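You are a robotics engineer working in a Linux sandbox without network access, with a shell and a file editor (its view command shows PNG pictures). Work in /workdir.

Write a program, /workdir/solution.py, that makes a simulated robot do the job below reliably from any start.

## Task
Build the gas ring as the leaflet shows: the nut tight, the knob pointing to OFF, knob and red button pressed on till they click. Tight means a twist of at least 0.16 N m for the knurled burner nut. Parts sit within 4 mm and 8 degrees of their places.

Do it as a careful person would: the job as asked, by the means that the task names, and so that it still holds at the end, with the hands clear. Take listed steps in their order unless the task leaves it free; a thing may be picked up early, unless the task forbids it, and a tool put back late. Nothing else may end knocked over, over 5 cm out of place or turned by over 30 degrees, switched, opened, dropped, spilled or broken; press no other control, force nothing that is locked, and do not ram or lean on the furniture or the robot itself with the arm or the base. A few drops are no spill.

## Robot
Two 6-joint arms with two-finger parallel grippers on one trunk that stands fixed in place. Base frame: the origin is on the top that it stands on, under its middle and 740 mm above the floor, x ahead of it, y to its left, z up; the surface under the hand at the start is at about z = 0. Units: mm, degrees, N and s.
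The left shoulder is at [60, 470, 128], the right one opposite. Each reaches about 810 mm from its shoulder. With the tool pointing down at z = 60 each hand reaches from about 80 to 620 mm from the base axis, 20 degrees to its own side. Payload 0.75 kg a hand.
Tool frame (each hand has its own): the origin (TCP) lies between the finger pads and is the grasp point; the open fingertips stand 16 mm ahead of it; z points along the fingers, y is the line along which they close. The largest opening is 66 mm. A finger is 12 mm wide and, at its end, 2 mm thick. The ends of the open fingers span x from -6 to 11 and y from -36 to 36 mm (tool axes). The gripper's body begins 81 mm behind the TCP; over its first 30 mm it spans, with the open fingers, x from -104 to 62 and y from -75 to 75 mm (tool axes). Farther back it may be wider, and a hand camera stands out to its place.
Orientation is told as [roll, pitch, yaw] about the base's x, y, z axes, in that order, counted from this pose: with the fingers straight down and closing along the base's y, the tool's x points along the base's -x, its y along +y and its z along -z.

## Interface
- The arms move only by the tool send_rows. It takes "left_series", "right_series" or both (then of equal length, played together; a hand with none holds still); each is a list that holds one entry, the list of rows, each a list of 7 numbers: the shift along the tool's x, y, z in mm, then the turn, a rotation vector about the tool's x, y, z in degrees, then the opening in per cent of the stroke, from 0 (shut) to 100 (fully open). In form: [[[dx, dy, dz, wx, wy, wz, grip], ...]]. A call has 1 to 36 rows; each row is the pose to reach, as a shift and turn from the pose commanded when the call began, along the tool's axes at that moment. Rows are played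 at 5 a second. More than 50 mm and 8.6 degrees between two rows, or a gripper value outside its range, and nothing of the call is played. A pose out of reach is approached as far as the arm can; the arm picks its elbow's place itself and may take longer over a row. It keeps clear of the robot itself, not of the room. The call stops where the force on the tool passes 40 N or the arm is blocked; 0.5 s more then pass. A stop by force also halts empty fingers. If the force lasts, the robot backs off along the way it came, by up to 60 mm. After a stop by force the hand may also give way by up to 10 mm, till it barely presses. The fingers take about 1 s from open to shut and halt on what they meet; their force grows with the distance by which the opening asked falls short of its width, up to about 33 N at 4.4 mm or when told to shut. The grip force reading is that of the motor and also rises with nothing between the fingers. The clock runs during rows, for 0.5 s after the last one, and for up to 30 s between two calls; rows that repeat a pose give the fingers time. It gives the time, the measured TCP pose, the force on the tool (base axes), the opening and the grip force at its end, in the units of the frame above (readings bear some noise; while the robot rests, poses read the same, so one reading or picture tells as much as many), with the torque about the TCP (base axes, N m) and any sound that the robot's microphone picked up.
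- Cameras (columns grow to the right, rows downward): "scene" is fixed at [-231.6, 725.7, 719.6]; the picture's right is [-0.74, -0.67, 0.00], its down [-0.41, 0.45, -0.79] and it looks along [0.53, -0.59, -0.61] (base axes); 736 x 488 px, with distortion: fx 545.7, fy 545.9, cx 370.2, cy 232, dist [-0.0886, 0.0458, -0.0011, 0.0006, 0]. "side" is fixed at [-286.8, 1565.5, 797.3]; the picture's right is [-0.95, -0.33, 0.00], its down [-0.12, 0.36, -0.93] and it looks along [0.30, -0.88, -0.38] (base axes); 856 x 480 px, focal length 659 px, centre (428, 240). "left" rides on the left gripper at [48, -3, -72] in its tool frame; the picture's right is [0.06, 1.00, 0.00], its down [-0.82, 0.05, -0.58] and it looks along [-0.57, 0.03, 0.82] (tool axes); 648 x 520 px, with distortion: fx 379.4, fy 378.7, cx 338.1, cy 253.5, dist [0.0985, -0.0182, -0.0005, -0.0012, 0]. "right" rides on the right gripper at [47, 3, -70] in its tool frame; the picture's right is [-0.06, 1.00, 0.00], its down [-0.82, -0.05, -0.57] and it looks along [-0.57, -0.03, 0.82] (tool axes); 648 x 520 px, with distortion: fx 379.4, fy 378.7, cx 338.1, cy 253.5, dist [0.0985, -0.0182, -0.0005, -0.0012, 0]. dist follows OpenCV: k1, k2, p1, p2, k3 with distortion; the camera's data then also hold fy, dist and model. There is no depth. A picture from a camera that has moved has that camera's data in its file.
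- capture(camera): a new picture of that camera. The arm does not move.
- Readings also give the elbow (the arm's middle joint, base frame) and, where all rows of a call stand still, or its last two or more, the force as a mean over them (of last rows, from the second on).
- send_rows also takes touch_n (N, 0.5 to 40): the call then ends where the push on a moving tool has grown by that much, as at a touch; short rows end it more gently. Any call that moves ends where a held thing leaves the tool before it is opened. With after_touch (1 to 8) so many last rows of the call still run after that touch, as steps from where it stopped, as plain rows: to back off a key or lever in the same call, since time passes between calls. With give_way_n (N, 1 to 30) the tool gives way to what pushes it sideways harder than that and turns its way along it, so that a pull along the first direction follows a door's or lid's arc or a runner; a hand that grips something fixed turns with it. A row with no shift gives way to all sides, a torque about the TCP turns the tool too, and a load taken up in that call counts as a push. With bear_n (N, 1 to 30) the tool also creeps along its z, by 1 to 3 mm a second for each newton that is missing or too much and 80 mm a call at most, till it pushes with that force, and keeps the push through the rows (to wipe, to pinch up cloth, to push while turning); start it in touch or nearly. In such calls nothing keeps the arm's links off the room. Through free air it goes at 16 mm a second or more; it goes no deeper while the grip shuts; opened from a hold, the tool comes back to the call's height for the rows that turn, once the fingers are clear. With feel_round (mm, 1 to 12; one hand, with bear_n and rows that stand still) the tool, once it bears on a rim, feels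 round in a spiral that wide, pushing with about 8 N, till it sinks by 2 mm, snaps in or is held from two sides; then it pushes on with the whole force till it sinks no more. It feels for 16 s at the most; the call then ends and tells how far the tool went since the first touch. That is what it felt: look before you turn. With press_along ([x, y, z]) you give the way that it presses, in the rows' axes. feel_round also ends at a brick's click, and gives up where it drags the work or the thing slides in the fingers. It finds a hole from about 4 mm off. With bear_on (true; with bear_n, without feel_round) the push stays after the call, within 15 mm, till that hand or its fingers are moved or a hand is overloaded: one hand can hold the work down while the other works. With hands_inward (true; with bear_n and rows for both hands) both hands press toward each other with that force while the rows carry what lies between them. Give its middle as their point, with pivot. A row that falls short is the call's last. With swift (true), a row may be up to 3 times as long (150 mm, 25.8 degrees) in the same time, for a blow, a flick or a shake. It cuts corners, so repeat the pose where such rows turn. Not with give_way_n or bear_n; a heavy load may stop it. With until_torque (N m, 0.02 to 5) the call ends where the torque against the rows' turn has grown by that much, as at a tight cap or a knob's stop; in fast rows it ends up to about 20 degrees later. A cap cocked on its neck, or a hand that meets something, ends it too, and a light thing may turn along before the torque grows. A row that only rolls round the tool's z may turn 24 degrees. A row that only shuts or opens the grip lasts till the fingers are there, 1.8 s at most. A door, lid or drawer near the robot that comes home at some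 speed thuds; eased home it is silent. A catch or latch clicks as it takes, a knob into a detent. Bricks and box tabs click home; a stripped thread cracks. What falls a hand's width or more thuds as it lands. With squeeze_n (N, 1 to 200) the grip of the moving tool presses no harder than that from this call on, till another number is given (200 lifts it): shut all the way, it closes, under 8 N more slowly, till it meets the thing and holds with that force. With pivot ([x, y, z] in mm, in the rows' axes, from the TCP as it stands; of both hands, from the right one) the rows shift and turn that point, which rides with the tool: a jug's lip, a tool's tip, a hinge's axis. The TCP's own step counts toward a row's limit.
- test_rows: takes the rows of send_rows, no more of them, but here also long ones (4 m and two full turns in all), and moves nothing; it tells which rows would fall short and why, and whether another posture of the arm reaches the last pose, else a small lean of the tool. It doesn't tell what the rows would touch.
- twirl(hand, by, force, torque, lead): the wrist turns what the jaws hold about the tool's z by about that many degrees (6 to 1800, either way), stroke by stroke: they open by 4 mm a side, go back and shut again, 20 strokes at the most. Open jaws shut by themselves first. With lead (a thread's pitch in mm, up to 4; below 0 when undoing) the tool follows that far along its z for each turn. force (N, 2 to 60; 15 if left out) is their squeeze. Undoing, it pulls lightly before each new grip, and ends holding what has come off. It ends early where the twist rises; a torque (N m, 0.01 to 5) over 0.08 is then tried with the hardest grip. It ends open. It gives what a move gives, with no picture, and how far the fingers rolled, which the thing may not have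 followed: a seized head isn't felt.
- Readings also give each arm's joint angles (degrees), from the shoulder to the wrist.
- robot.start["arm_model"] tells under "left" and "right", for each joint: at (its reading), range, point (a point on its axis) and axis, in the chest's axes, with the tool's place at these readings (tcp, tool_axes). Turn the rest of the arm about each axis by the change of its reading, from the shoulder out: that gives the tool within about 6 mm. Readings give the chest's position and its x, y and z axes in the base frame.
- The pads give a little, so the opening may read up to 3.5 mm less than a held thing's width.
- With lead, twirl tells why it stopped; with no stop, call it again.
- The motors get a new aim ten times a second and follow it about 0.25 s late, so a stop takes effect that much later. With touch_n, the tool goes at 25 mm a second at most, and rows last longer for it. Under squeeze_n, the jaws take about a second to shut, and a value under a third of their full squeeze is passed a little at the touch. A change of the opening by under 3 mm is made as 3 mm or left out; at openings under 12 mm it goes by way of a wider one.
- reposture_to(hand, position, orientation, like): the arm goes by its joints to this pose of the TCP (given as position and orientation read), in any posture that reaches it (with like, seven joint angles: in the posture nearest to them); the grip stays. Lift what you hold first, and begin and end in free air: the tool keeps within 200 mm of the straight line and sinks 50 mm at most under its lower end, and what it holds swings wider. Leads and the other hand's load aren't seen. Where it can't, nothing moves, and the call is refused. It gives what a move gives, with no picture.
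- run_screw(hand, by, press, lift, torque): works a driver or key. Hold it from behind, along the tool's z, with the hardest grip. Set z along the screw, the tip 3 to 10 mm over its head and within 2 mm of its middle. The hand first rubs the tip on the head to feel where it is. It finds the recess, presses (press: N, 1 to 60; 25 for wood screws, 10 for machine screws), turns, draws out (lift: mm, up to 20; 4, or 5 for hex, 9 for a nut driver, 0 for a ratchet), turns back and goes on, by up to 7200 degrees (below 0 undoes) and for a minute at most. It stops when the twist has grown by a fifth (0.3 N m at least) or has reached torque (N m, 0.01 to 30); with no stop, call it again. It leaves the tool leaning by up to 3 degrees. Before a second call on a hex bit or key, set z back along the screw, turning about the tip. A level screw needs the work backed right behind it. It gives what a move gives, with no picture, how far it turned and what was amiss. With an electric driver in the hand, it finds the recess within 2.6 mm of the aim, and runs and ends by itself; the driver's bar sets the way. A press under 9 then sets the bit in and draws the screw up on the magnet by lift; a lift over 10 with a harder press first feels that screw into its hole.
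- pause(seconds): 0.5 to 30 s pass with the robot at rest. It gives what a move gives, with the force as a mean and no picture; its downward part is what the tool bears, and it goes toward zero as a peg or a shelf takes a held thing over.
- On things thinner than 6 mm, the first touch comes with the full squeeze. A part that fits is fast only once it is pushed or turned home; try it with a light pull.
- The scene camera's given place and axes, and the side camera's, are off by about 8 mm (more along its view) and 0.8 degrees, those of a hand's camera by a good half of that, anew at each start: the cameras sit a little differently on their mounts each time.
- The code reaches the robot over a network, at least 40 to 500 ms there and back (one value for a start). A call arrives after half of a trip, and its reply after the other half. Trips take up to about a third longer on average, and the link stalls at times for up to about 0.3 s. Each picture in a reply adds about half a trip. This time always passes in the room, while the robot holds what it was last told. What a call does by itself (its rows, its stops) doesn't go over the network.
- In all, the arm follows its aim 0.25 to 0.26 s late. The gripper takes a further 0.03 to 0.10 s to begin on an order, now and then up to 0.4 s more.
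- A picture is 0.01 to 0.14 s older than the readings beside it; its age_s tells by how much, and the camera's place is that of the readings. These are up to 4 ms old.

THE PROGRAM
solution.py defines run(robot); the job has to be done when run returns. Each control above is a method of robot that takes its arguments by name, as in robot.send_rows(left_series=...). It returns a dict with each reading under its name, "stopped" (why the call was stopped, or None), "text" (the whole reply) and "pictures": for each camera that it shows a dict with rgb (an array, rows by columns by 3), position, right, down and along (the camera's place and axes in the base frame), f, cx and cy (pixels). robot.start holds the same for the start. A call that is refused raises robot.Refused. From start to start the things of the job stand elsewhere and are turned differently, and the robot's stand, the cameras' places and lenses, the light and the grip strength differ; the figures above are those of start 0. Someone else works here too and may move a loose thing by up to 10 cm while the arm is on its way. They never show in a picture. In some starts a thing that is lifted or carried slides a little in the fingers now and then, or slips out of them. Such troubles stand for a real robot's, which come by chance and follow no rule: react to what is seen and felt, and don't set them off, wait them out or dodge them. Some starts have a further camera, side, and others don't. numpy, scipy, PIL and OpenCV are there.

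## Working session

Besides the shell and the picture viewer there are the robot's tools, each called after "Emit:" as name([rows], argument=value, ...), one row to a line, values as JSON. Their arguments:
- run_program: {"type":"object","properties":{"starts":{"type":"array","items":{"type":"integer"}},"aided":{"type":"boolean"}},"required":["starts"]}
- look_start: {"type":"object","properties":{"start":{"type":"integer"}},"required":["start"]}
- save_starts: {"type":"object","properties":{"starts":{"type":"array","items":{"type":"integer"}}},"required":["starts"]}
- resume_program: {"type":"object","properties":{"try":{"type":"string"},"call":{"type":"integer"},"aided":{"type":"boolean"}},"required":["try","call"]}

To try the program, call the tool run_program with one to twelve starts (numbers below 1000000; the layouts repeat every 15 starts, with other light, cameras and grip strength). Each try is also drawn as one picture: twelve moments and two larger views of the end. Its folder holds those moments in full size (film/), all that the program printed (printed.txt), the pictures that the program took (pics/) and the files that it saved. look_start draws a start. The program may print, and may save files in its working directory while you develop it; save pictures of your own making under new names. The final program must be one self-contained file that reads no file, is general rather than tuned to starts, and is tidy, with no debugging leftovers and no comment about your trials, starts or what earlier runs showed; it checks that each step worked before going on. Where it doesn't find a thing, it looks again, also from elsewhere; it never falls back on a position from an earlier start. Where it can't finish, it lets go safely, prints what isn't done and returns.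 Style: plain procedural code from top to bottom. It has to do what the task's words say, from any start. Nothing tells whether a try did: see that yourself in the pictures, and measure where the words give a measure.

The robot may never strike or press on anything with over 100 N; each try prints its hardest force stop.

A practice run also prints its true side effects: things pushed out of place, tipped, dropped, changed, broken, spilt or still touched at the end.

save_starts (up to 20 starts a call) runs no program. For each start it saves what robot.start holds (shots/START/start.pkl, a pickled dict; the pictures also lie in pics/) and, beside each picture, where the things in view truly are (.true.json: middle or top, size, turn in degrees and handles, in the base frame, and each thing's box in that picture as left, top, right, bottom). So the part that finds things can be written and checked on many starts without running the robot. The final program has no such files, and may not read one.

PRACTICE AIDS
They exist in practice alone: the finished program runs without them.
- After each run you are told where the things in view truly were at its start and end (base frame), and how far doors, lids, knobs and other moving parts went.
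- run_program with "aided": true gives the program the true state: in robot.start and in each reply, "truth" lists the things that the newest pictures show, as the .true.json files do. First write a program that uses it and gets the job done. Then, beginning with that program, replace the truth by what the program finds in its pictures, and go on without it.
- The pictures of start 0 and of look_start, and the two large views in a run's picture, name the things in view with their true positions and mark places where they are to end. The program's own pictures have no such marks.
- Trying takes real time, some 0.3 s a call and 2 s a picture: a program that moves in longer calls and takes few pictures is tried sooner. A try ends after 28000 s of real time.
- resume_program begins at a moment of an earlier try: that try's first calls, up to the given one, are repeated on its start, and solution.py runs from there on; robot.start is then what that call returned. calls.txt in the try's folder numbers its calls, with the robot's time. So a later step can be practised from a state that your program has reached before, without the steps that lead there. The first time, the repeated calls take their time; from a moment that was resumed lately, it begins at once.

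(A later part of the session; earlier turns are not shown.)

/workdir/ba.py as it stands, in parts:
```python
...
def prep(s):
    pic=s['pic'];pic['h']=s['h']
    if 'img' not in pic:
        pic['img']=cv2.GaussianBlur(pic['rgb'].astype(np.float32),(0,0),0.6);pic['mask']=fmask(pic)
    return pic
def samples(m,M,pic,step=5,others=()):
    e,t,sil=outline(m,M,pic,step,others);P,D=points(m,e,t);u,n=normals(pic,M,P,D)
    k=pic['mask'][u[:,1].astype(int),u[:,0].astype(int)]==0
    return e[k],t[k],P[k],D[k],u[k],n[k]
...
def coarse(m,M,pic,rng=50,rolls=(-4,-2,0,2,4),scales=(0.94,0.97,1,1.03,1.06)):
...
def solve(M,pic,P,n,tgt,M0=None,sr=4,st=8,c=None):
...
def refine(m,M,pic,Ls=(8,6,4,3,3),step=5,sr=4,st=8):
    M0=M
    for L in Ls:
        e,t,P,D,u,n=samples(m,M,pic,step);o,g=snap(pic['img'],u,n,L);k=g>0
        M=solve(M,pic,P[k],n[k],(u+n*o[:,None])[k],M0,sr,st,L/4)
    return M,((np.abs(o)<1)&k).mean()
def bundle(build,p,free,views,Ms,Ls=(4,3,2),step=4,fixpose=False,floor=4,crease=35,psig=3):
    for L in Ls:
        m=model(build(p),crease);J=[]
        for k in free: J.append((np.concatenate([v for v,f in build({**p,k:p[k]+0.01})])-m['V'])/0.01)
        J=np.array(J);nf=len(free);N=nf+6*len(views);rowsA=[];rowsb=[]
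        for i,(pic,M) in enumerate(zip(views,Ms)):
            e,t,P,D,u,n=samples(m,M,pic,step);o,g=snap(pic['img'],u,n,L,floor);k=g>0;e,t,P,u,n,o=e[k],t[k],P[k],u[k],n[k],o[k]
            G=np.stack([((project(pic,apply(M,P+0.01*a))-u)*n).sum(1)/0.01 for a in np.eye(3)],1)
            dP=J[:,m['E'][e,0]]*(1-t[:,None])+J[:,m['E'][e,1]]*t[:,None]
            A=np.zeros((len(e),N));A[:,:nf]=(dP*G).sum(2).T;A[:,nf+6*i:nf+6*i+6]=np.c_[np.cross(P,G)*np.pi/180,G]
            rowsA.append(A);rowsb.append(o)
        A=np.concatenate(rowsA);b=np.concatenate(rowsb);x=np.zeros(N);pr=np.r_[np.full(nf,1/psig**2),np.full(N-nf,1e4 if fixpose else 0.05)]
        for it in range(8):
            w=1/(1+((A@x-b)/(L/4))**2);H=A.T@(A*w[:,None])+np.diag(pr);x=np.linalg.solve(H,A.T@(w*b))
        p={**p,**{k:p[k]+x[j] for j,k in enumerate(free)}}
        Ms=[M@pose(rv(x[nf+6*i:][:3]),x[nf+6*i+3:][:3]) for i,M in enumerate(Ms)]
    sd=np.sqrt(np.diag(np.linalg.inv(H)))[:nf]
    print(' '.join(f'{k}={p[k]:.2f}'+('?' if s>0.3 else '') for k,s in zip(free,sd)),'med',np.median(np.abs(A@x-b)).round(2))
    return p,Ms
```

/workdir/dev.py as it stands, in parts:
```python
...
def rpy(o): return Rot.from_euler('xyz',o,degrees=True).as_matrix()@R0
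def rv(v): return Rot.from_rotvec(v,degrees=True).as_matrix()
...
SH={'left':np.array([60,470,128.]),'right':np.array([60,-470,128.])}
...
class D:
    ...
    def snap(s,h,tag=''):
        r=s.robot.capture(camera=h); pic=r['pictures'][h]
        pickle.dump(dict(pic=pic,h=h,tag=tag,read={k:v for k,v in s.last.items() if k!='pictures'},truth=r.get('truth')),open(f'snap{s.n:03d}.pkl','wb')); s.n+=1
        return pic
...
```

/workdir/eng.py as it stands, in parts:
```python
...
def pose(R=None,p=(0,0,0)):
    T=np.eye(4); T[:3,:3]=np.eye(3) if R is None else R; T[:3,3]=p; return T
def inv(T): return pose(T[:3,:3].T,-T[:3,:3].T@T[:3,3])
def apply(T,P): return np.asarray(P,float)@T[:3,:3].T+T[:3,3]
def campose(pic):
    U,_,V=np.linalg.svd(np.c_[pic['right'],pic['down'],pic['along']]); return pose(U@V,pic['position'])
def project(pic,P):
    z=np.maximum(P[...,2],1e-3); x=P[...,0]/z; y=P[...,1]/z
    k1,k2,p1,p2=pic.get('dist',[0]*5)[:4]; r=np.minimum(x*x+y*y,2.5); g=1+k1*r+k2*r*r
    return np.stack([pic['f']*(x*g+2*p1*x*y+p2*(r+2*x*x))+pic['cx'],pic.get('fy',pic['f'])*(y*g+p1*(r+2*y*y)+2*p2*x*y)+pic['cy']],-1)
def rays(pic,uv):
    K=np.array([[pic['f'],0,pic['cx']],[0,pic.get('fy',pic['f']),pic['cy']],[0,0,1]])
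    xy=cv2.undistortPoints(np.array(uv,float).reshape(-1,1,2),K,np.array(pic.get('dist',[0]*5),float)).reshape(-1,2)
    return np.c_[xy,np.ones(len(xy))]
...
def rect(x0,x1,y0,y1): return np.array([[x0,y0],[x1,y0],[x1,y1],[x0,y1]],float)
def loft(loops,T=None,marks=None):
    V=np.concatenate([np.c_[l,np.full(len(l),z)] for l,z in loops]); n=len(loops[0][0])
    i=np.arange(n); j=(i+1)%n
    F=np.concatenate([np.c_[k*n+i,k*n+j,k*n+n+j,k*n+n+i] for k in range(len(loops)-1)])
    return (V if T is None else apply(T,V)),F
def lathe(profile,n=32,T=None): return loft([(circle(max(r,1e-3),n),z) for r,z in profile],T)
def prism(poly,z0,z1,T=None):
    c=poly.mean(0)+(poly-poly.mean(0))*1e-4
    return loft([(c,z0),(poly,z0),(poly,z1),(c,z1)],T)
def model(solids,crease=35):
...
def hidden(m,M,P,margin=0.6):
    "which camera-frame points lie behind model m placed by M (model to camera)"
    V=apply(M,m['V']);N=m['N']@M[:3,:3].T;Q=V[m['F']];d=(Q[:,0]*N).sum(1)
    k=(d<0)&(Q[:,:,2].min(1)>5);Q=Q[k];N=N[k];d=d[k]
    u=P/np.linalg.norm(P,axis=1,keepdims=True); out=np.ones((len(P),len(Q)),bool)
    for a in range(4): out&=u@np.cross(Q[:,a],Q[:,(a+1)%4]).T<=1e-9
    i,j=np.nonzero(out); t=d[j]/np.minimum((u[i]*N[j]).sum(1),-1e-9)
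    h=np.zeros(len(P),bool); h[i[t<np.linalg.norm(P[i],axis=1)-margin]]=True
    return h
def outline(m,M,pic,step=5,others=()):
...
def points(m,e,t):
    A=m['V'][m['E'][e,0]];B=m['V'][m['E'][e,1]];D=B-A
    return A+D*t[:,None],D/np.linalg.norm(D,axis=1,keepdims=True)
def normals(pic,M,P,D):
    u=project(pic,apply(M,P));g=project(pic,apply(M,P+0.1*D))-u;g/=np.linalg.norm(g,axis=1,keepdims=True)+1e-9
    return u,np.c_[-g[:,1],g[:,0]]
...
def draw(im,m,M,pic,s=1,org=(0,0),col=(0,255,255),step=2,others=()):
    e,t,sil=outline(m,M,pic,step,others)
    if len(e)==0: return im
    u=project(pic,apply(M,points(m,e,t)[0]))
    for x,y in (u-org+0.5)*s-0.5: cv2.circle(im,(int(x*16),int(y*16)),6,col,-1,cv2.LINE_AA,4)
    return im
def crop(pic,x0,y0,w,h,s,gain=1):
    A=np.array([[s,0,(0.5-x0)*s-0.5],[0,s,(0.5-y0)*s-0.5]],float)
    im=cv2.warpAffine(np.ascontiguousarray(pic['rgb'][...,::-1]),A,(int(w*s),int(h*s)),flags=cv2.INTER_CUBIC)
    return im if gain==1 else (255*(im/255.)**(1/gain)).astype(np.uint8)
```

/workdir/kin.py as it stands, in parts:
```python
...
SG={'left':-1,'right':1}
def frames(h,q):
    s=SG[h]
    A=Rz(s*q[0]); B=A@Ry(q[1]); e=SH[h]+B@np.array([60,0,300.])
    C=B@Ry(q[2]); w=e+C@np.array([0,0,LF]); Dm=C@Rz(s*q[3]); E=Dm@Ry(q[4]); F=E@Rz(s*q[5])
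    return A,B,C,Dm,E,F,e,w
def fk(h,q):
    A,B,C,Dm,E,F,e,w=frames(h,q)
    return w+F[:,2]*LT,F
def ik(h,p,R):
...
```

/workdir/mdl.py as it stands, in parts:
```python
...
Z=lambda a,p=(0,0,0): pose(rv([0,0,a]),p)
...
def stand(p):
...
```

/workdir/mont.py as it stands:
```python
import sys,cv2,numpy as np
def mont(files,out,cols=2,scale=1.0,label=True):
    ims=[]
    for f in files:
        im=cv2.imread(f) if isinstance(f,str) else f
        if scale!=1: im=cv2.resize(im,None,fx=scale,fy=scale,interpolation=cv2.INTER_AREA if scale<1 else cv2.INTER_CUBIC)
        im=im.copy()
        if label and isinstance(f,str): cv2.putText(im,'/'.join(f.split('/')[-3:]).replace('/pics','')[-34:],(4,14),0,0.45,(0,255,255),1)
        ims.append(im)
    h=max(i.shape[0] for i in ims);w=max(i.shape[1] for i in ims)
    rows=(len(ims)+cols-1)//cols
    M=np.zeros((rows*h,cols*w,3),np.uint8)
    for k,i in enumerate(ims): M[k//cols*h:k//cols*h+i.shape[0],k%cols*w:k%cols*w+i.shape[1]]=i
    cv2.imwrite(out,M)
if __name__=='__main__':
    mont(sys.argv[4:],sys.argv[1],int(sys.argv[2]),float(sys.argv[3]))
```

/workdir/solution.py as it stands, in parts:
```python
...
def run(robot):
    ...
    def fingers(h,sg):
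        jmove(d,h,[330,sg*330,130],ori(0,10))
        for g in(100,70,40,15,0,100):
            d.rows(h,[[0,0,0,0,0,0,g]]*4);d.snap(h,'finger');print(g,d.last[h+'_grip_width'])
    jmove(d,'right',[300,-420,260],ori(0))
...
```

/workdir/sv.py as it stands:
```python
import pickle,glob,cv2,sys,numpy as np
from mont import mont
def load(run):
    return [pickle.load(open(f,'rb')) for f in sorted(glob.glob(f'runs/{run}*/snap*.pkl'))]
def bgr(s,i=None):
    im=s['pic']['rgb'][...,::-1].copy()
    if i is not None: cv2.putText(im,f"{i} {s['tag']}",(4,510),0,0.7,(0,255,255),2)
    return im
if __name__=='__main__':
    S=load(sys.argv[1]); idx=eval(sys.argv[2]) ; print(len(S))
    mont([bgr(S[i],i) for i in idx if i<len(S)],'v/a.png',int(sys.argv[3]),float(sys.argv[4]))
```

```bash
cd /workdir; python3 - <<'E'
s=open('ba.py').read()
s=s.replace("psig=3):\n    for L in Ls:","psig=3,vs=None,others=None):\n    M0s=Ms\n    for L in Ls:")
s=s.replace("e,t,P,D,u,n=samples(m,M,pic,step);o,g=snap(pic['img'],u,n,L,floor)","e,t,P,D,u,n=samples(m,M,pic,step,others[i] if others else ());o,g=snap(pic['img'],u,n,L,floor)")
s=s.replace("        for it in range(8):\n            w=1/(1+((A@x-b)/(L/4))**2);H=A.T@(A*w[:,None])+np.diag(pr);x=np.linalg.solve(H,A.T@(w*b))",
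"""        xp=np.zeros(N)
        if vs:
            pr[nf:]=np.tile([1/vs[0]**2]*3+[1/vs[1]**2]*3,len(views))
            for i,(M,M0) in enumerate(zip(Ms,M0s)):
                d=inv(M)@M0;xp[nf+6*i:nf+6*i+6]=np.r_[Rot.from_matrix(d[:3,:3]).as_rotvec(degrees=True),d[:3,3]]
        for it in range(8):
            w=1/(1+((A@x-b)/(L/4))**2);H=A.T@(A*w[:,None])+np.diag(pr);x=np.linalg.solve(H,A.T@(w*b)+pr*xp)""")
open('ba.py','w').write(s)
E
cat > cal.py <<'E'
from ba import *
import kin
from dev import rpy
np.set_printoptions(precision=2,suppress=True,linewidth=200)
def grav(h,q):
    A,B,C,Dm,E,F,e,w=kin.frames(h,q);sh=kin.SH[h]
    ms=[(0.8,(sh+e)/2,1),(0.7,(e+w)/2,2),(0.9,w+F@[-10,0,90],5)]
    ax=[A[:,2],B[:,1],C[:,1],Dm[:,2]*kin.SG[h],E[:,1],F[:,2]*kin.SG[h]];pt=[sh,sh,e,w,w,w]
    return np.array([sum(np.cross(c-pt[j],[0,0,-9.81*m])@ax[j] for m,c,l in ms if l>=j)/1000 for j in range(6)])
def info(s):
    if 'q' not in s:
        h=s['h'];r=s['read'];T=pose(rpy(r[h+'_orientation']),r[h+'_position']);s['X']=inv(T)@campose(s['pic']);s['q']=kin.ik(h,T[:3,3],T[:3,:3]);s['g']=grav(h,s['q'])
    return s
def par(x,h): return x[3:21] if h=='left' else x[21:39]
def mount(x,s): y=par(x,s['h']);return info(s)['X']@pose(rv(y[6:9]),y[9:12])
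def tool(x,s): y=par(x,s['h']);info(s);pp,R=kin.fk(s['h'],s['q']+y[:6]+y[12:18]*s['g']);return pose(R,pp)
def cam(x,s): return tool(x,s)@mount(x,s)
def calibrate(S,ids,TS0,m):
    rng=np.random.default_rng(0);x=np.zeros(39);got={}
    TS=lambda x:TS0@pose(rv([0,0,x[2]]),[x[0],x[1],0])
    def f(x):
        out=[]
        for i,M in got.items():
            d=inv(cam(x,S[i]))@TS(x)@inv(M);out+=list(Rot.from_matrix(d[:3,:3]).as_rotvec(degrees=True)/0.15)+list((apply(d,[0,0,170])-[0,0,170])/0.5)
        return np.r_[out,x/np.r_[[0.5]*3,*[[2,1,1,4,2,4]+[0.4]*3+[3,3,6]+[0.3]*6]*2]]
    for rep in range(2):
      for i in ids:
        pic=prep(S[i]);M0=inv(cam(x,S[i]))@TS(x);best=refine(m,M0,pic)
        if best[1]<0.7 and rep==0: best=refine(m,coarse(m,M0,pic),pic)
        for tr in range(10):
            if best[1]>0.7: break
            c=apply(inv(best[0]),[0,0,150]);M=best[0]@pose(None,c)@pose(rv(rng.normal(size=3)*1.5),rng.normal(size=3)*2)@pose(None,-c)
            best=max(best,refine(m,M,pic,(12,10,8,6,4,3,3)),key=lambda x:x[1])
        if best[1]>0.66: got[i]=best[0]
        if rep: print(i,round(best[1],2),end=' ')
        if rep==0 or i==ids[-1]: s=least_squares(f,x+1e-3 if x.any() else x,max_nfev=6 if rep==0 else 20,loss='soft_l1',f_scale=2);x=s.x
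    print('\n',x[:3],'\n',x[3:].reshape(2,18),'\nrms',(s.fun[:-39].reshape(-1,6)*([0.15]*3+[0.5]*3)).std(0))
    return x,got
if __name__=='__main__':
    p=pickle.load(open('v/Ms2.pkl','rb'))[2];m=model(stand(p))
    for run,TS0 in(('005',Z(0,[330,20,8])),('006',Z(-6,[304+27.8,41-2.9,8]))):
        S=load(run);x,got=calibrate(S,[i for i,s in enumerate(S) if s['tag'] in('stand','box','post','socket')],TS0,m);pickle.dump((x,got),open(f'v/cal{run}.pkl','wb'))
E
export OMP_NUM_THREADS=1; time python3 cal.py
```

```text
0 0.8 1 0.8 2 0.84 3 0.81 4 0.84 5 0.84 6 0.81 7 0.86 8 0.85 9 0.74 10 0.79 11 0.79 12 0.82 13 0.82 14 0.77 15 0.74 16 0.81 33 0.78 34 0.81 35 0.82 36 0.78 37 0.81 38 0.78 
 [-0.24  0.55 -0.21] 
 [[  0.96   0.39   0.47  -2.48  -0.52   5.23   0.04   0.48   0.3   -2.4   -2.21 -13.67  -0.    -0.03  -0.09   0.01  -0.01  -0.  ]
 [ -1.91  -0.84   0.39   4.41   0.56  -3.93   0.12  -0.29  -0.18  -4.35  -1.38   3.46  -0.     0.03  -0.05   0.11  -0.05  -0.  ]] 
rms [0.12 0.15 0.08 0.25 0.42 0.4 ]
0 0.82 1 0.81 2 0.87 3 0.79 4 0.87 5 0.81 6 0.72 7 0.81 8 0.83 9 0.79 29 0.81 30 0.8 31 0.81 32 0.82 33 0.79 34 0.77 35 0.78 36 0.83 37 0.8 38 0.7 
 [-2.18 -1.29 -0.78] 
 [[-0.07 -0.27  0.15  0.52  0.23 -0.11 -0.22 -0.25 -0.17 -0.49 -0.88  4.09  0.    0.02  0.    0.03  0.06 -0.  ]
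 [-1.12  0.68 -0.48  1.01  2.64 -2.43 -0.18 -0.07 -0.01 -4.93 -1.69 -5.18 -0.   -0.05  0.03 -0.1  -0.25 -0.  ]] 
rms [0.12 0.12 0.11 0.33 0.24 0.29]
real	0m26.990s
user	0m26.162s
sys	0m0.623s
```

```bash
cd /workdir; cat > t3.py <<'E'
from eng import *
from sv import *
S=load('006')
ims=[]
for i in(10,11,12,13):
    im=crop(S[i]['pic'],0,140,648,380,1.25,2.0)
    for x in range(0,648,40):
        for y in range(0,380,40): cv2.drawMarker(im,(int(x*1.25),int(y*1.25)),(0,0,255) if x%80 or y%80 else (0,255,255),0,5)
    ims.append(im)
mont(ims,'v/a.png',2)
E
python3 t3.py
```

```text
(no output)
```

View /workdir/v/a.png

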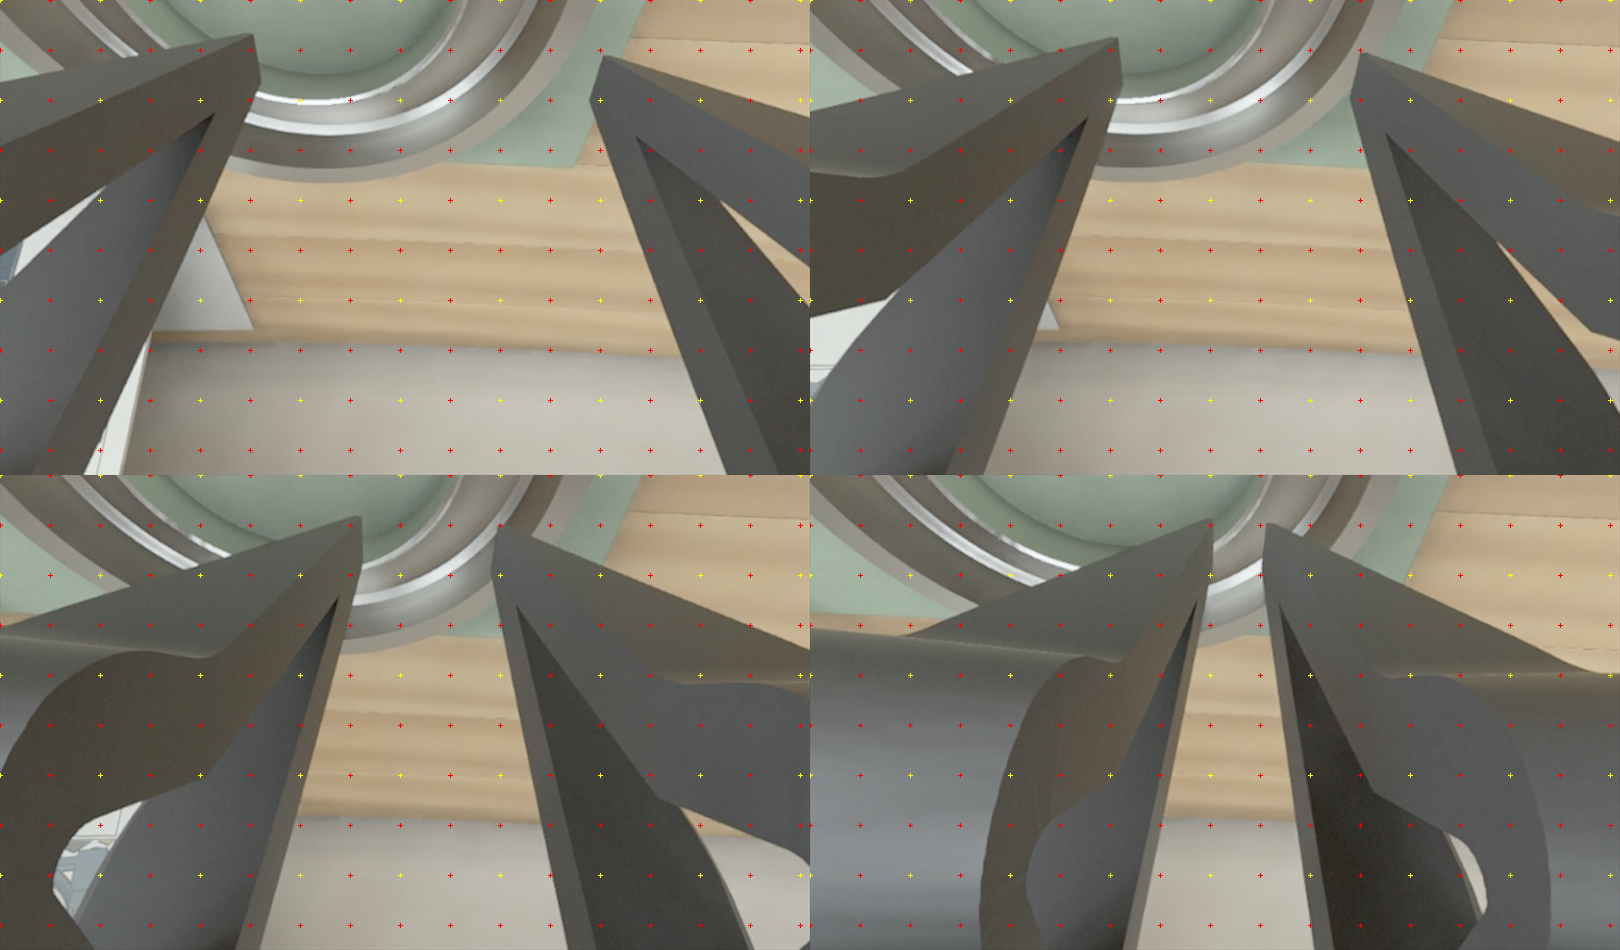

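```bash
cd /workdir; cat > t10.py <<'E'
from cal import *
S=load('006');x,got=pickle.load(open('v/cal006.pkl','rb'));s=S[10];X=mount(x,s);pic=s['pic']
print(X.round(3),info(s)['X'].round(3))
def ray(u,v): return X[:3,:3]@rays(pic,[[(u+.5)/1.25-.5,(v+.5)/1.25-.5+140]])[0]
def tri(L):
    A=0;b=0
    for w,sg,u,v in L:
        d=ray(u,v);d/=np.linalg.norm(d);o=X[:3,3]-[0,sg*w/2,0];Pm=np.eye(3)-np.outer(d,d);A=A+Pm;b=b+Pm@o
    return np.linalg.solve(A,b)
W=[66,46.1,26,10]
for nm,sg,pts in(('A-',-1,[(253,34),(308,38),(361,41),(403,44)]),('B-',-1,[(261,83),(313,85),(363,89),(404,91)]),('A+',1,[(604,56),(551,53),(498,50),(456,48)]),('B+',1,[(590,100),(540,98),(491,96),(452,94)]),('K-',-1,[None,(85,174),(215,181),(312,187)]),('K+',1,[None,None,(672,207),(566,202)]),('hole-',-1,[(215,112),(279,115),(339,119),(387,122)])):
    print(nm,tri([(w,sg,*p) for w,p in zip(W,pts) if p]))
# points on the inner faces
for w,sg,u,v in[(66,-1,85,474),(66,1,726,474),(46.1,-1,173,474),(46.1,1,647,474),(66,-1,0,146),(66,1,810,165),(46.1,-1,85,174),(26,-1,215,181),(26,1,672,207),(26,-1,140,176),(26,-1,50,220),(26,-1,0,295)]:
    d=ray(u,v);print(w,sg,u,v,X[:3,3]+d*(sg*w/2-X[1,3])/d[1])
# outer silhouette: line direction from planes
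tips={(66,-1):(247,33),(46.1,-1):(301,37),(26,-1):(355,41),(10,-1):(397,44),(66,1):(610,56),(46.1,1):(557,53),(26,1):(504,50),(10,1):(462,48)}
Ns=[]
for (w,sg),(u,v) in zip(tips,[(0,82),(0,110),(20,151),(92,162),(810,116),(810,141),(810,175),(770,193)]):
    n=np.cross(ray(*tips[w,sg]),ray(u,v));Ns.append(n/np.linalg.norm(n)*[1,sg,1])
d=np.linalg.svd(np.array(Ns))[2][2];d/=-d[2];print('outer edge dir',d,np.array(Ns)@d)
for w,sg,u,v in[(26,-1,20,151),(10,-1,92,162),(10,1,770,193)]:
    r=ray(u,v);A=np.c_[r,-d*[1,sg,1]];t=np.linalg.lstsq(A,np.array([6,sg*(w/2+2),16])-X[:3,3],rcond=None)[0];print(X[:3,3]+r*t[0]-[0,sg*w/2,0])
E
python3 t10.py
```

```text
[[  0.06  -0.81  -0.58  46.12]
 [  1.     0.05   0.03  -3.83]
 [  0.    -0.58   0.82 -68.28]
 [  0.     0.     0.     1.  ]] [[  0.06  -0.82  -0.57  47.78]
 [  1.     0.05   0.04  -3.45]
 [ -0.    -0.57   0.82 -72.13]
 [  0.     0.     0.     1.  ]]
A- [ 8.57 -0.68 17.03]
B- [-0.78 -0.18 15.44]
A+ [ 9.03 -0.65 15.5 ]
B+ [-1.13 -0.41 16.11]
K- [ 18.97  -6.79 -37.13]
K+ [ 21.84   3.54 -40.89]
hole- [ 2.34 -2.49 -0.91]
66 -1 85 474 [-10.1 -33.  -47. ]
66 1 726 474 [-13.5   33.   -44.07]
46.1 -1 173 474 [ -5.14 -23.05 -48.99]
46.1 1 647 474 [-10.98  23.05 -45.63]
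66 -1 0 146 [ 23.13 -33.   -39.01]
66 1 810 165 [ 20.28  33.   -32.25]
46.1 -1 85 174 [ 26.15 -23.05 -45.19]
26 -1 215 181 [ 30.52 -13.   -50.39]
26 1 672 207 [ 26.08  13.   -45.64]
26 -1 140 176 [ 34.79 -13.   -55.18]
26 -1 50 220 [ 36.37 -13.   -58.89]
26 -1 0 295 [ 35.91 -13.   -60.84]
outer edge dir [ 0.22  0.4  -1.  ] [ 0.   -0.    0.01 -0.    0.   -0.   -0.    0.  ]
[ 18.98 -23.4  -34.27]
[ 19.72 -24.55 -36.24]
[ 18.93  23.58 -34.94]
```

```bash
cd /workdir; sed -i 's/for a in range(4): out&=u@np.cross(Q\[:,a\],Q\[:,(a+1)%4\]).T<=1e-9/for a in range(4): out\&=u@np.cross(Q[:,a],Q[:,(a+1)%4]).T*np.linalg.det(M[:3,:3])<=1e-9/' eng.py
cat > t11.py <<'E'
from cal import *
def finger(p,w):
    p=NS(**p);out=[]
    for sg in(1,-1):
        r=lambda x0,x1,t:rect(x0,x1,*sorted((sg*(w/2+p.g),sg*(w/2+t))))
        tip=r(p.b0,p.a0,p.t0)
        out.append(loft([(r(p.b1,p.a1,p.t1),-34),(tip,p.z),(tip.mean(0)+(tip-tip.mean(0))*1e-4,p.z)]))
    return out
p=dict(b0=-1.5,a0=8.7,t0=2,b1=-10,a1=19.5,t1=22,z=16,g=0)
data=[]
for run in('005','006'):
    S=load(run);x,got=pickle.load(open(f'v/cal{run}.pkl','rb'))
    for h in('left','right'):
        ids=[i for i,s in enumerate(S) if s['h']==h and (s['tag']=='finger' and s['read'][h+'_grip_width']>5 or s['tag'] in('nut','head') and i%2)]
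        for i in ids: pic=prep(S[i]);pic['mask']=pic['mask']*0;data.append((run+h,pic,S[i]['read'][h+'_grip_width'],inv(mount(x,S[i]))))
groups=sorted({d[0] for d in data});K=list(p);y=np.r_[list(p.values()),np.zeros(24)];y0=y.copy()
Mg=lambda y,g,M:pose(rv(y[8+6*groups.index(g):][:3]),y[11+6*groups.index(g):][:3])@M
for L in(12,8,5,3,2):
    obs=[]
    for g,pic,w,M in data:
        m=model(finger(dict(zip(K,y)),w));e,t,sil=outline(m,Mg(y,g,M),pic,4);P,D=points(m,e,t);k=sil&(P[:,2]>-31);e,t,P,D=e[k],t[k],P[k],D[k]
        u,n=normals(pic,Mg(y,g,M),P,D);o,gr=snap(pic['img'],u,n,L,10);k=gr>0;obs.append((m['E'][e[k],:2],t[k,None],(u+n*o[:,None])[k],n[k]))
    def f(y):
        r=[]
        for (g,pic,w,M),(E,t,u,n) in zip(data,obs):
            V=np.concatenate([v for v,_ in finger(dict(zip(K,y)),w)]);r.append(((project(pic,apply(Mg(y,g,M),V[E[:,0]]*(1-t)+V[E[:,1]]*t))-u)*n).sum(1))
        return np.r_[np.concatenate(r),(y-y0)/np.r_[[3]*6,0.02,0.3,*[[0.1]*3+[0.3,0.3,0.5]]*4]]
    s=least_squares(f,y,loss='soft_l1',f_scale=L/4,max_nfev=10);y=s.x
print(dict(zip(K,y.round(2).tolist())),np.median(np.abs(s.fun)));print(groups,'\n',y[8:].reshape(4,6))
ims=[]
for g,pic,w,M in [data[0],data[5],data[7],data[-1]]:
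    ims.append(draw(crop(pic,100,140,460,200,1.5,1.6),model(finger(dict(zip(K,y)),w)),Mg(y,g,M),pic,1.5,(100,140),step=5))
mont(ims,'v/a.png',2)
E
export OMP_NUM_THREADS=1; time python3 t11.py
```

```text
{'b0': -1.42, 'a0': 9.12, 't0': 2.56, 'b1': -9.41, 'a1': 20.18, 't1': 21.9, 'z': 16.0, 'g': 1.2} 0.40488659284078604
['005left', '005right', '006left', '006right'] 
 [[-0.09  0.5   0.09 -1.39 -0.14  3.53]
 [ 0.28  0.09  0.11 -0.03 -0.14  3.85]
 [ 0.22  0.37  0.16 -0.87 -0.65  4.74]
 [ 0.01  0.16  0.03  0.09  0.02  2.83]]
real	0m4.574s
user	0m4.185s
sys	0m0.284s
```

View /workdir/v/a.png

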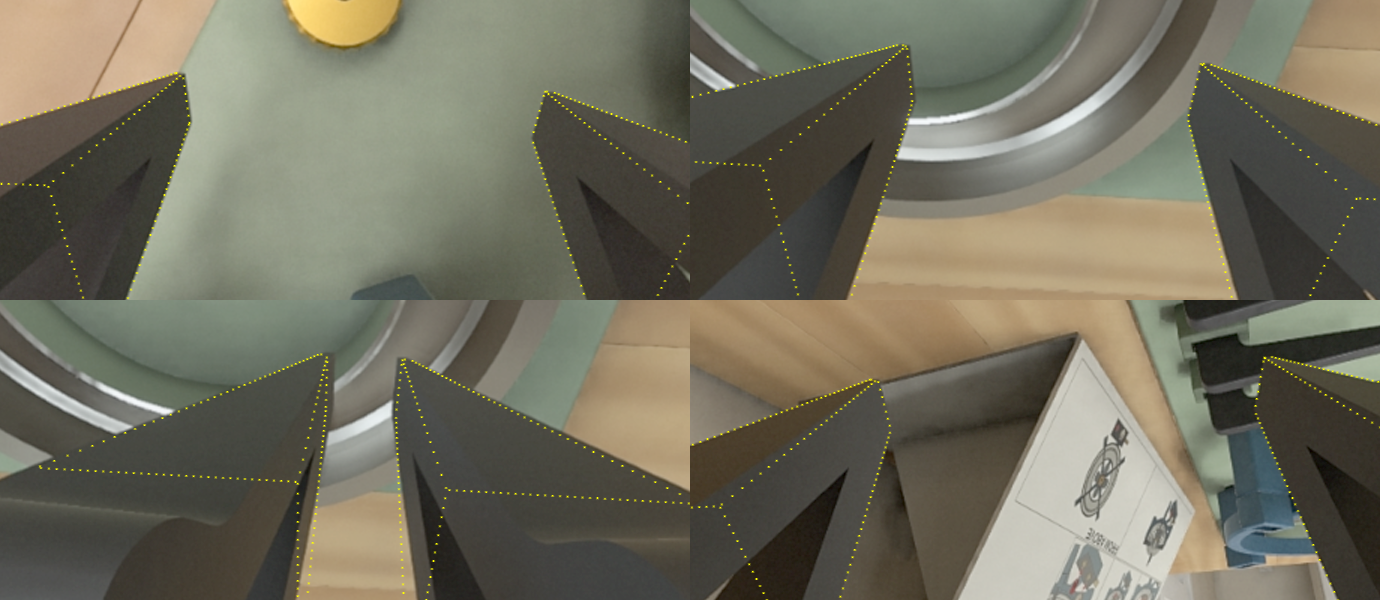

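```bash
cd /workdir; python3 - <<'E'
s=open('t11.py').read()
s=s.replace("r=lambda x0,x1,t:rect(x0,x1,*sorted((sg*(w/2+p.g),sg*(w/2+t))))","r=lambda x0,x1,t,g=p.g:rect(x0,x1,*sorted((sg*(w/2+g),sg*(w/2+t))))")
s=s.replace("r(p.b1,p.a1,p.t1)","r(p.b1,p.a1,p.t1,p.g1)").replace("g=0)","g=0,g1=1.5)").replace("y[8+","y[9+").replace("y[11+","y[12+").replace("y[8:]","y[9:]").replace("0.02,0.3,*","0.3,0.3,1,*").replace("np.concatenate(r),","np.concatenate(r)/3,").replace("f_scale=L/4","f_scale=L/8")
s=s.replace("k=sil&(P[:,2]>-31)","k=sil&(P[:,2]>-28)").replace("p=dict(b0=-1.5,a0=8.7,t0=2,b1=-10,a1=19.5,t1=22","p=dict(b0=-1.0,a0=8.7,t0=2,b1=-8,a1=19.5,t1=22")
open('t11.py','w').write(s)
E
export OMP_NUM_THREADS=1; time python3 t11.py
```

```text
{'b0': -1.35, 'a0': 8.63, 't0': 1.99, 'b1': -19.43, 'a1': 18.06, 't1': 25.83, 'z': 16.01, 'g': -0.02, 'g1': 5.05} 0.1513359858063662
['005left', '005right', '006left', '006right'] 
 [[-0.01 -0.05  0.04 -0.18  0.26  0.01]
 [-0.01  0.01  0.11 -0.04 -0.16  0.05]
 [ 0.   -0.12  0.09  0.07 -0.55  0.98]
 [ 0.01 -0.01  0.06  0.36  0.34 -0.73]]
real	0m4.902s
user	0m4.669s
sys	0m0.211s
```

```bash
cd /workdir
cat > t12.py <<'E'
from cal import *
import sys
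D={r:(load(r),pickle.load(open(f'v/cal{r}.pkl','rb'))[0]) for r in('005','006')}
def placed(fn):
    def b(p):
        T=pose(rv([0,0,p['yaw']])@rv([0,p.get('pit',0),0]),[p['x'],p['y'],p['z']]);return [(apply(T,v),f) for v,f in fn(NS(**p))]
    return b
def ring(p): return [lathe([(p.ri,0),(p.rb,0),(p.rw,p.zf),(p.ro,p.zf),(p.ro,p.h),(p.rt,p.h),(p.rf,p.zb),(p.rj,p.zb),(p.rj,p.hi),(p.ri,p.hi),(p.ri,0)],72)]
def cross(p):
    a=np.radians(np.linspace(-90,90,11));f=np.radians(np.linspace(-90,-180,5));c=p.L-p.w
    arm=np.r_[np.c_[c+p.w*np.cos(a),p.w*np.sin(a)],p.w+p.f+p.f*np.c_[np.cos(f),np.sin(f)]]
    out=np.concatenate([arm@rv([0,0,k*90])[:2,:2].T for k in range(4)])
    sq=out/np.abs(out).max(1,keepdims=True)*p.q
    s=[loft([(out,0),(out,p.h),(sq,p.h),(sq,0),(out,0)])]
    return s+[lathe([(p.hr+0.5,p.h+0.02),(p.hr,p.h+0.02)],24,Z(k*90)@Z(0,[p.d,0,0])) for k in range(4)][:0]+[lathe([(p.hr,p.h+0.02),(0,p.h+0.02)],24,Z(k*90)@Z(0,[p.d,0,0])) for k in range(4)]
def head(p): return [lathe([(0,0),(p.rs,0),(p.rs,p.z0),(p.r0,p.z0),(p.r,p.z1),(p.r,p.z2),(p.r2,p.z3),(p.r3,p.h),(0,p.h)],32)]
def nut(p): return [lathe([(p.ri,0),(p.r,0),(p.r,p.h),(p.ri,p.h),(p.ri,0)])]
def button(p): return [lathe([(0,0),(p.r0,0),(p.r,p.h),(0,p.h)])]
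def knob(p): return [lathe([(0,0),(p.r0,0),(p.r,p.hb),(0,p.hb)]),box(-p.L,p.L,-p.w,p.w,p.hb,p.h),lathe([(1,0),(0,0)],4)[:0] or (np.c_[rect(p.m0,p.m1,-p.mw,p.mw),np.full(4,p.h+0.05)],np.array([[0,1,2,3]]))]
def support(p):
    T=pose(rv([90,0,0]))
    return [prism(np.array([[-p.L,p.h-p.e],[-p.b,p.h-p.k],[p.b,p.h-p.k],[p.b,p.h],[-p.L,p.h]]),-p.w,p.w,T),box(-p.b,p.b,-p.w,p.w,0,p.h-p.k)]
J=dict(ring=(ring,'005',range(17,21),dict(x=342,y=285,z=8,yaw=0,ri=56,rj=58,hi=20,rb=90,rw=96,zf=24,ro=104,h=26,rt=94,rf=88,zb=2),'z yaw zf rw rb'),
 ring2=(ring,'006',range(23,27),dict(x=341,y=284,z=8,yaw=0,ri=56,rj=58,hi=20,rb=90,rw=96,zf=24,ro=104,h=26,rt=94,rf=88,zb=2),'z yaw zf'),
 cross=(cross,'005',range(39,43),dict(x=232,y=-175,z=8,yaw=0,L=51.5,w=14,f=8,q=9,h=20,d=37,hr=8.5),'h'),
 cross2=(cross,'006',range(55,60),dict(x=161,y=-174,z=8,yaw=-10,L=51.5,w=14,f=8,q=9,h=20,d=37,hr=8.5),'h'),
 headup=(head,'006',range(45,50),dict(x=327,y=-436,z=34,yaw=0,pit=180,rs=7.5,z0=12,r0=12,z1=15,r=15,z2=28,r2=12,z3=32,r3=7,h=34),'yaw pit h r3'),
 head=(head,'005',range(43,47),dict(x=244,y=-259,z=8,yaw=0,rs=7.5,z0=12,r0=12,z1=15,r=15,z2=28,r2=12,z3=32,r3=7,h=34),'yaw h r3 z0 r0'),
 nut=(nut,'005',range(21,25),dict(x=184,y=179,z=8,yaw=0,ri=3,r=14,h=16),'yaw'),
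 button=(button,'005',range(25,29),dict(x=189,y=282,z=8,yaw=0,r0=9,r=9,h=19),'yaw'),
 knob=(knob,'005',range(29,33),dict(x=185,y=389,z=8,yaw=186,r0=15,r=14,hb=12,L=14,w=5,h=26,m0=1,m1=12,mw=1.5),''),
 support=(support,'006',range(60,65),dict(x=420,y=-334,z=8,yaw=0,pit=-3,L=76,b=10,h=44,e=9,k=15,w=4.5),'h'))
ims=[]
for nm in sys.argv[1:]:
    fn,run,ids,p,fix=J[nm];S,x=D[run];views=[prep(S[i]) for i in ids];Ms=[inv(cam(x,S[i])) for i in ids];b=placed(fn)
    print(nm,end=' ')
    p,_=bundle(b,p,['x','y']+([] if 'z' in fix.split() else['z']),views,Ms,(10,6),3,True,psig=5)
    p,Ms=bundle(b,p,[k for k in p if k not in fix.split()],views,Ms,(5,4,3,2,2),2,vs=(0.02,0.4),floor=3,psig=2)
    m=model(b(p))
    for pic,M in list(zip(views,Ms))[-4:]:
        u=project(pic,apply(M,m['V']));c=(u.max(0)+u.min(0))/2;w=min((u.max(0)-u.min(0)).max()*1.1,460);o=c-w/2
        ims.append(draw(crop(pic,*o,w,w,330/w,1.5),m,M,pic,330/w,o,step=w/60))
mont(ims,'v/a.png',4 if len(ims)<17 else 8)
E
export OMP_NUM_THREADS=1; time python3 t12.py ring ring2 cross cross2 | grep -v '^x'; python3 t12.py ring ring2 cross cross2 | grep '^x'
```

```text
ring x=342.42 y=286.54 med 0.99
ring2 x=340.20 y=284.82 med 0.88
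cross x=231.71 y=-174.58 z=7.52 med 2.05
cross2 x=158.36 y=-173.12 z=8.04 med 1.9
x=343.94 y=285.91 ri=56.82 rj=60.01 hi=20.11 ro=105.86 h=23.84 rt=95.69 rf=89.26 zb=0.20 med 0.24
x=340.04 y=284.76 ri=56.51 rj=59.66 hi=19.62 rb=89.20 rw=96.00? ro=104.03 h=26.65 rt=93.99 rf=87.67 zb=3.41 med 0.28
x=231.98 y=-174.45 z=7.09? yaw=-0.63 L=51.49 w=12.82 f=8.13 q=9.62 d=38.37 hr=8.52 med 0.29
x=156.67 y=-172.04 z=6.44? yaw=-10.46 L=51.71 w=12.80 f=8.14 q=9.64 d=38.45 hr=8.56 med 0.31
real	0m3.200s
user	0m2.956s
sys	0m0.239s
```

View /workdir/v/a.png

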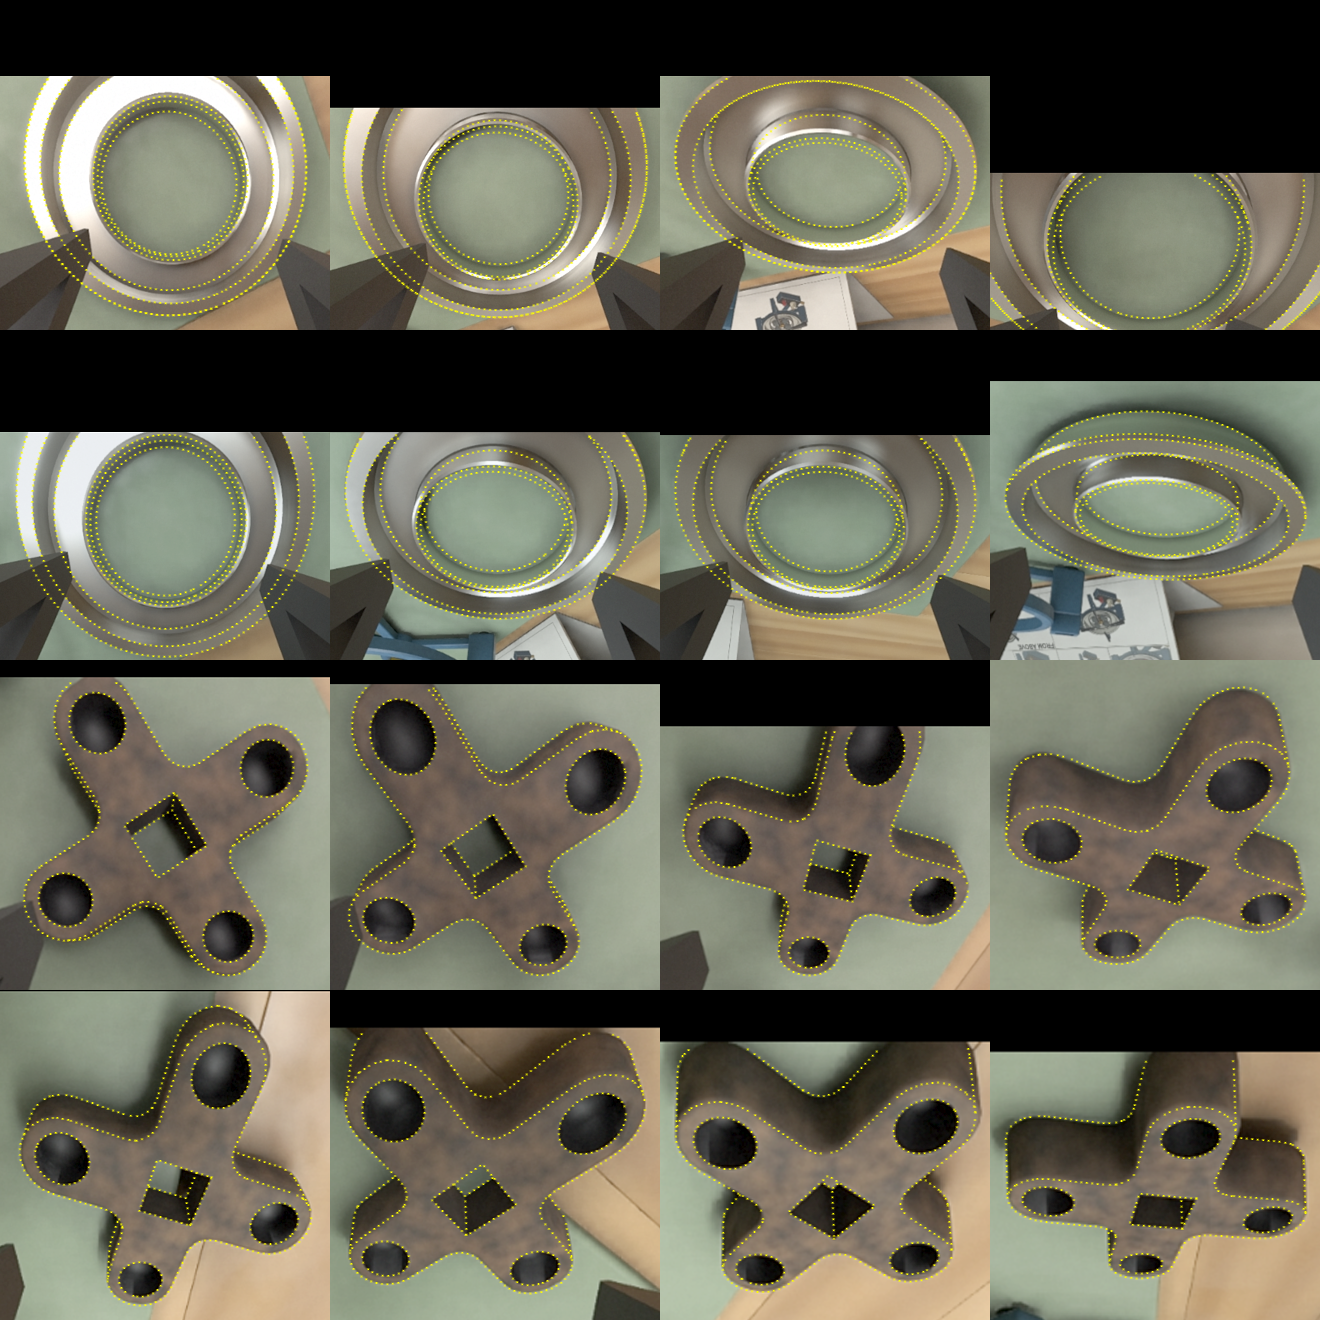

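```bash
cd /workdir; export OMP_NUM_THREADS=1; python3 t12.py headup head nut button knob support
```

```text
headup x=324.78 y=-436.83 z=34.30 med 1.82
x=323.36 y=-437.31 z=32.78? rs=8.12 z0=9.41 r0=11.56 z1=12.08 r=14.68 z2=26.22 r2=9.64? z3=32.31? med 0.7
head x=242.80 y=-258.29 z=7.60 med 1.39
x=243.02 y=-258.69 z=8.24? rs=7.84? z1=13.13? r=15.24 z2=27.66? r2=14.28? z3=29.75? med 0.44
nut x=184.47 y=180.12 z=7.57 med 1.01
x=184.33 y=180.19 z=9.14? ri=3.22 r=13.61 h=14.87 med 0.17
button x=189.40 y=283.42 z=5.74 med 0.4
x=189.43 y=283.45 z=7.17? r0=9.45 r=8.88 h=17.74 med 0.16
knob x=185.03 y=390.09 z=8.97 med 1.64
x=185.33 y=390.71 z=7.73? yaw=185.70 r0=15.50 r=14.64 hb=12.46 L=14.81 w=5.72 h=25.66 m0=0.37 m1=13.39 mw=1.50 med 0.23
support x=417.60 y=-336.49 z=7.77 med 0.75
x=416.94 y=-337.39 z=8.24? yaw=-0.85 pit=-3.44 L=75.30 b=9.80 e=7.42 k=16.30 w=4.19 med 0.3
```

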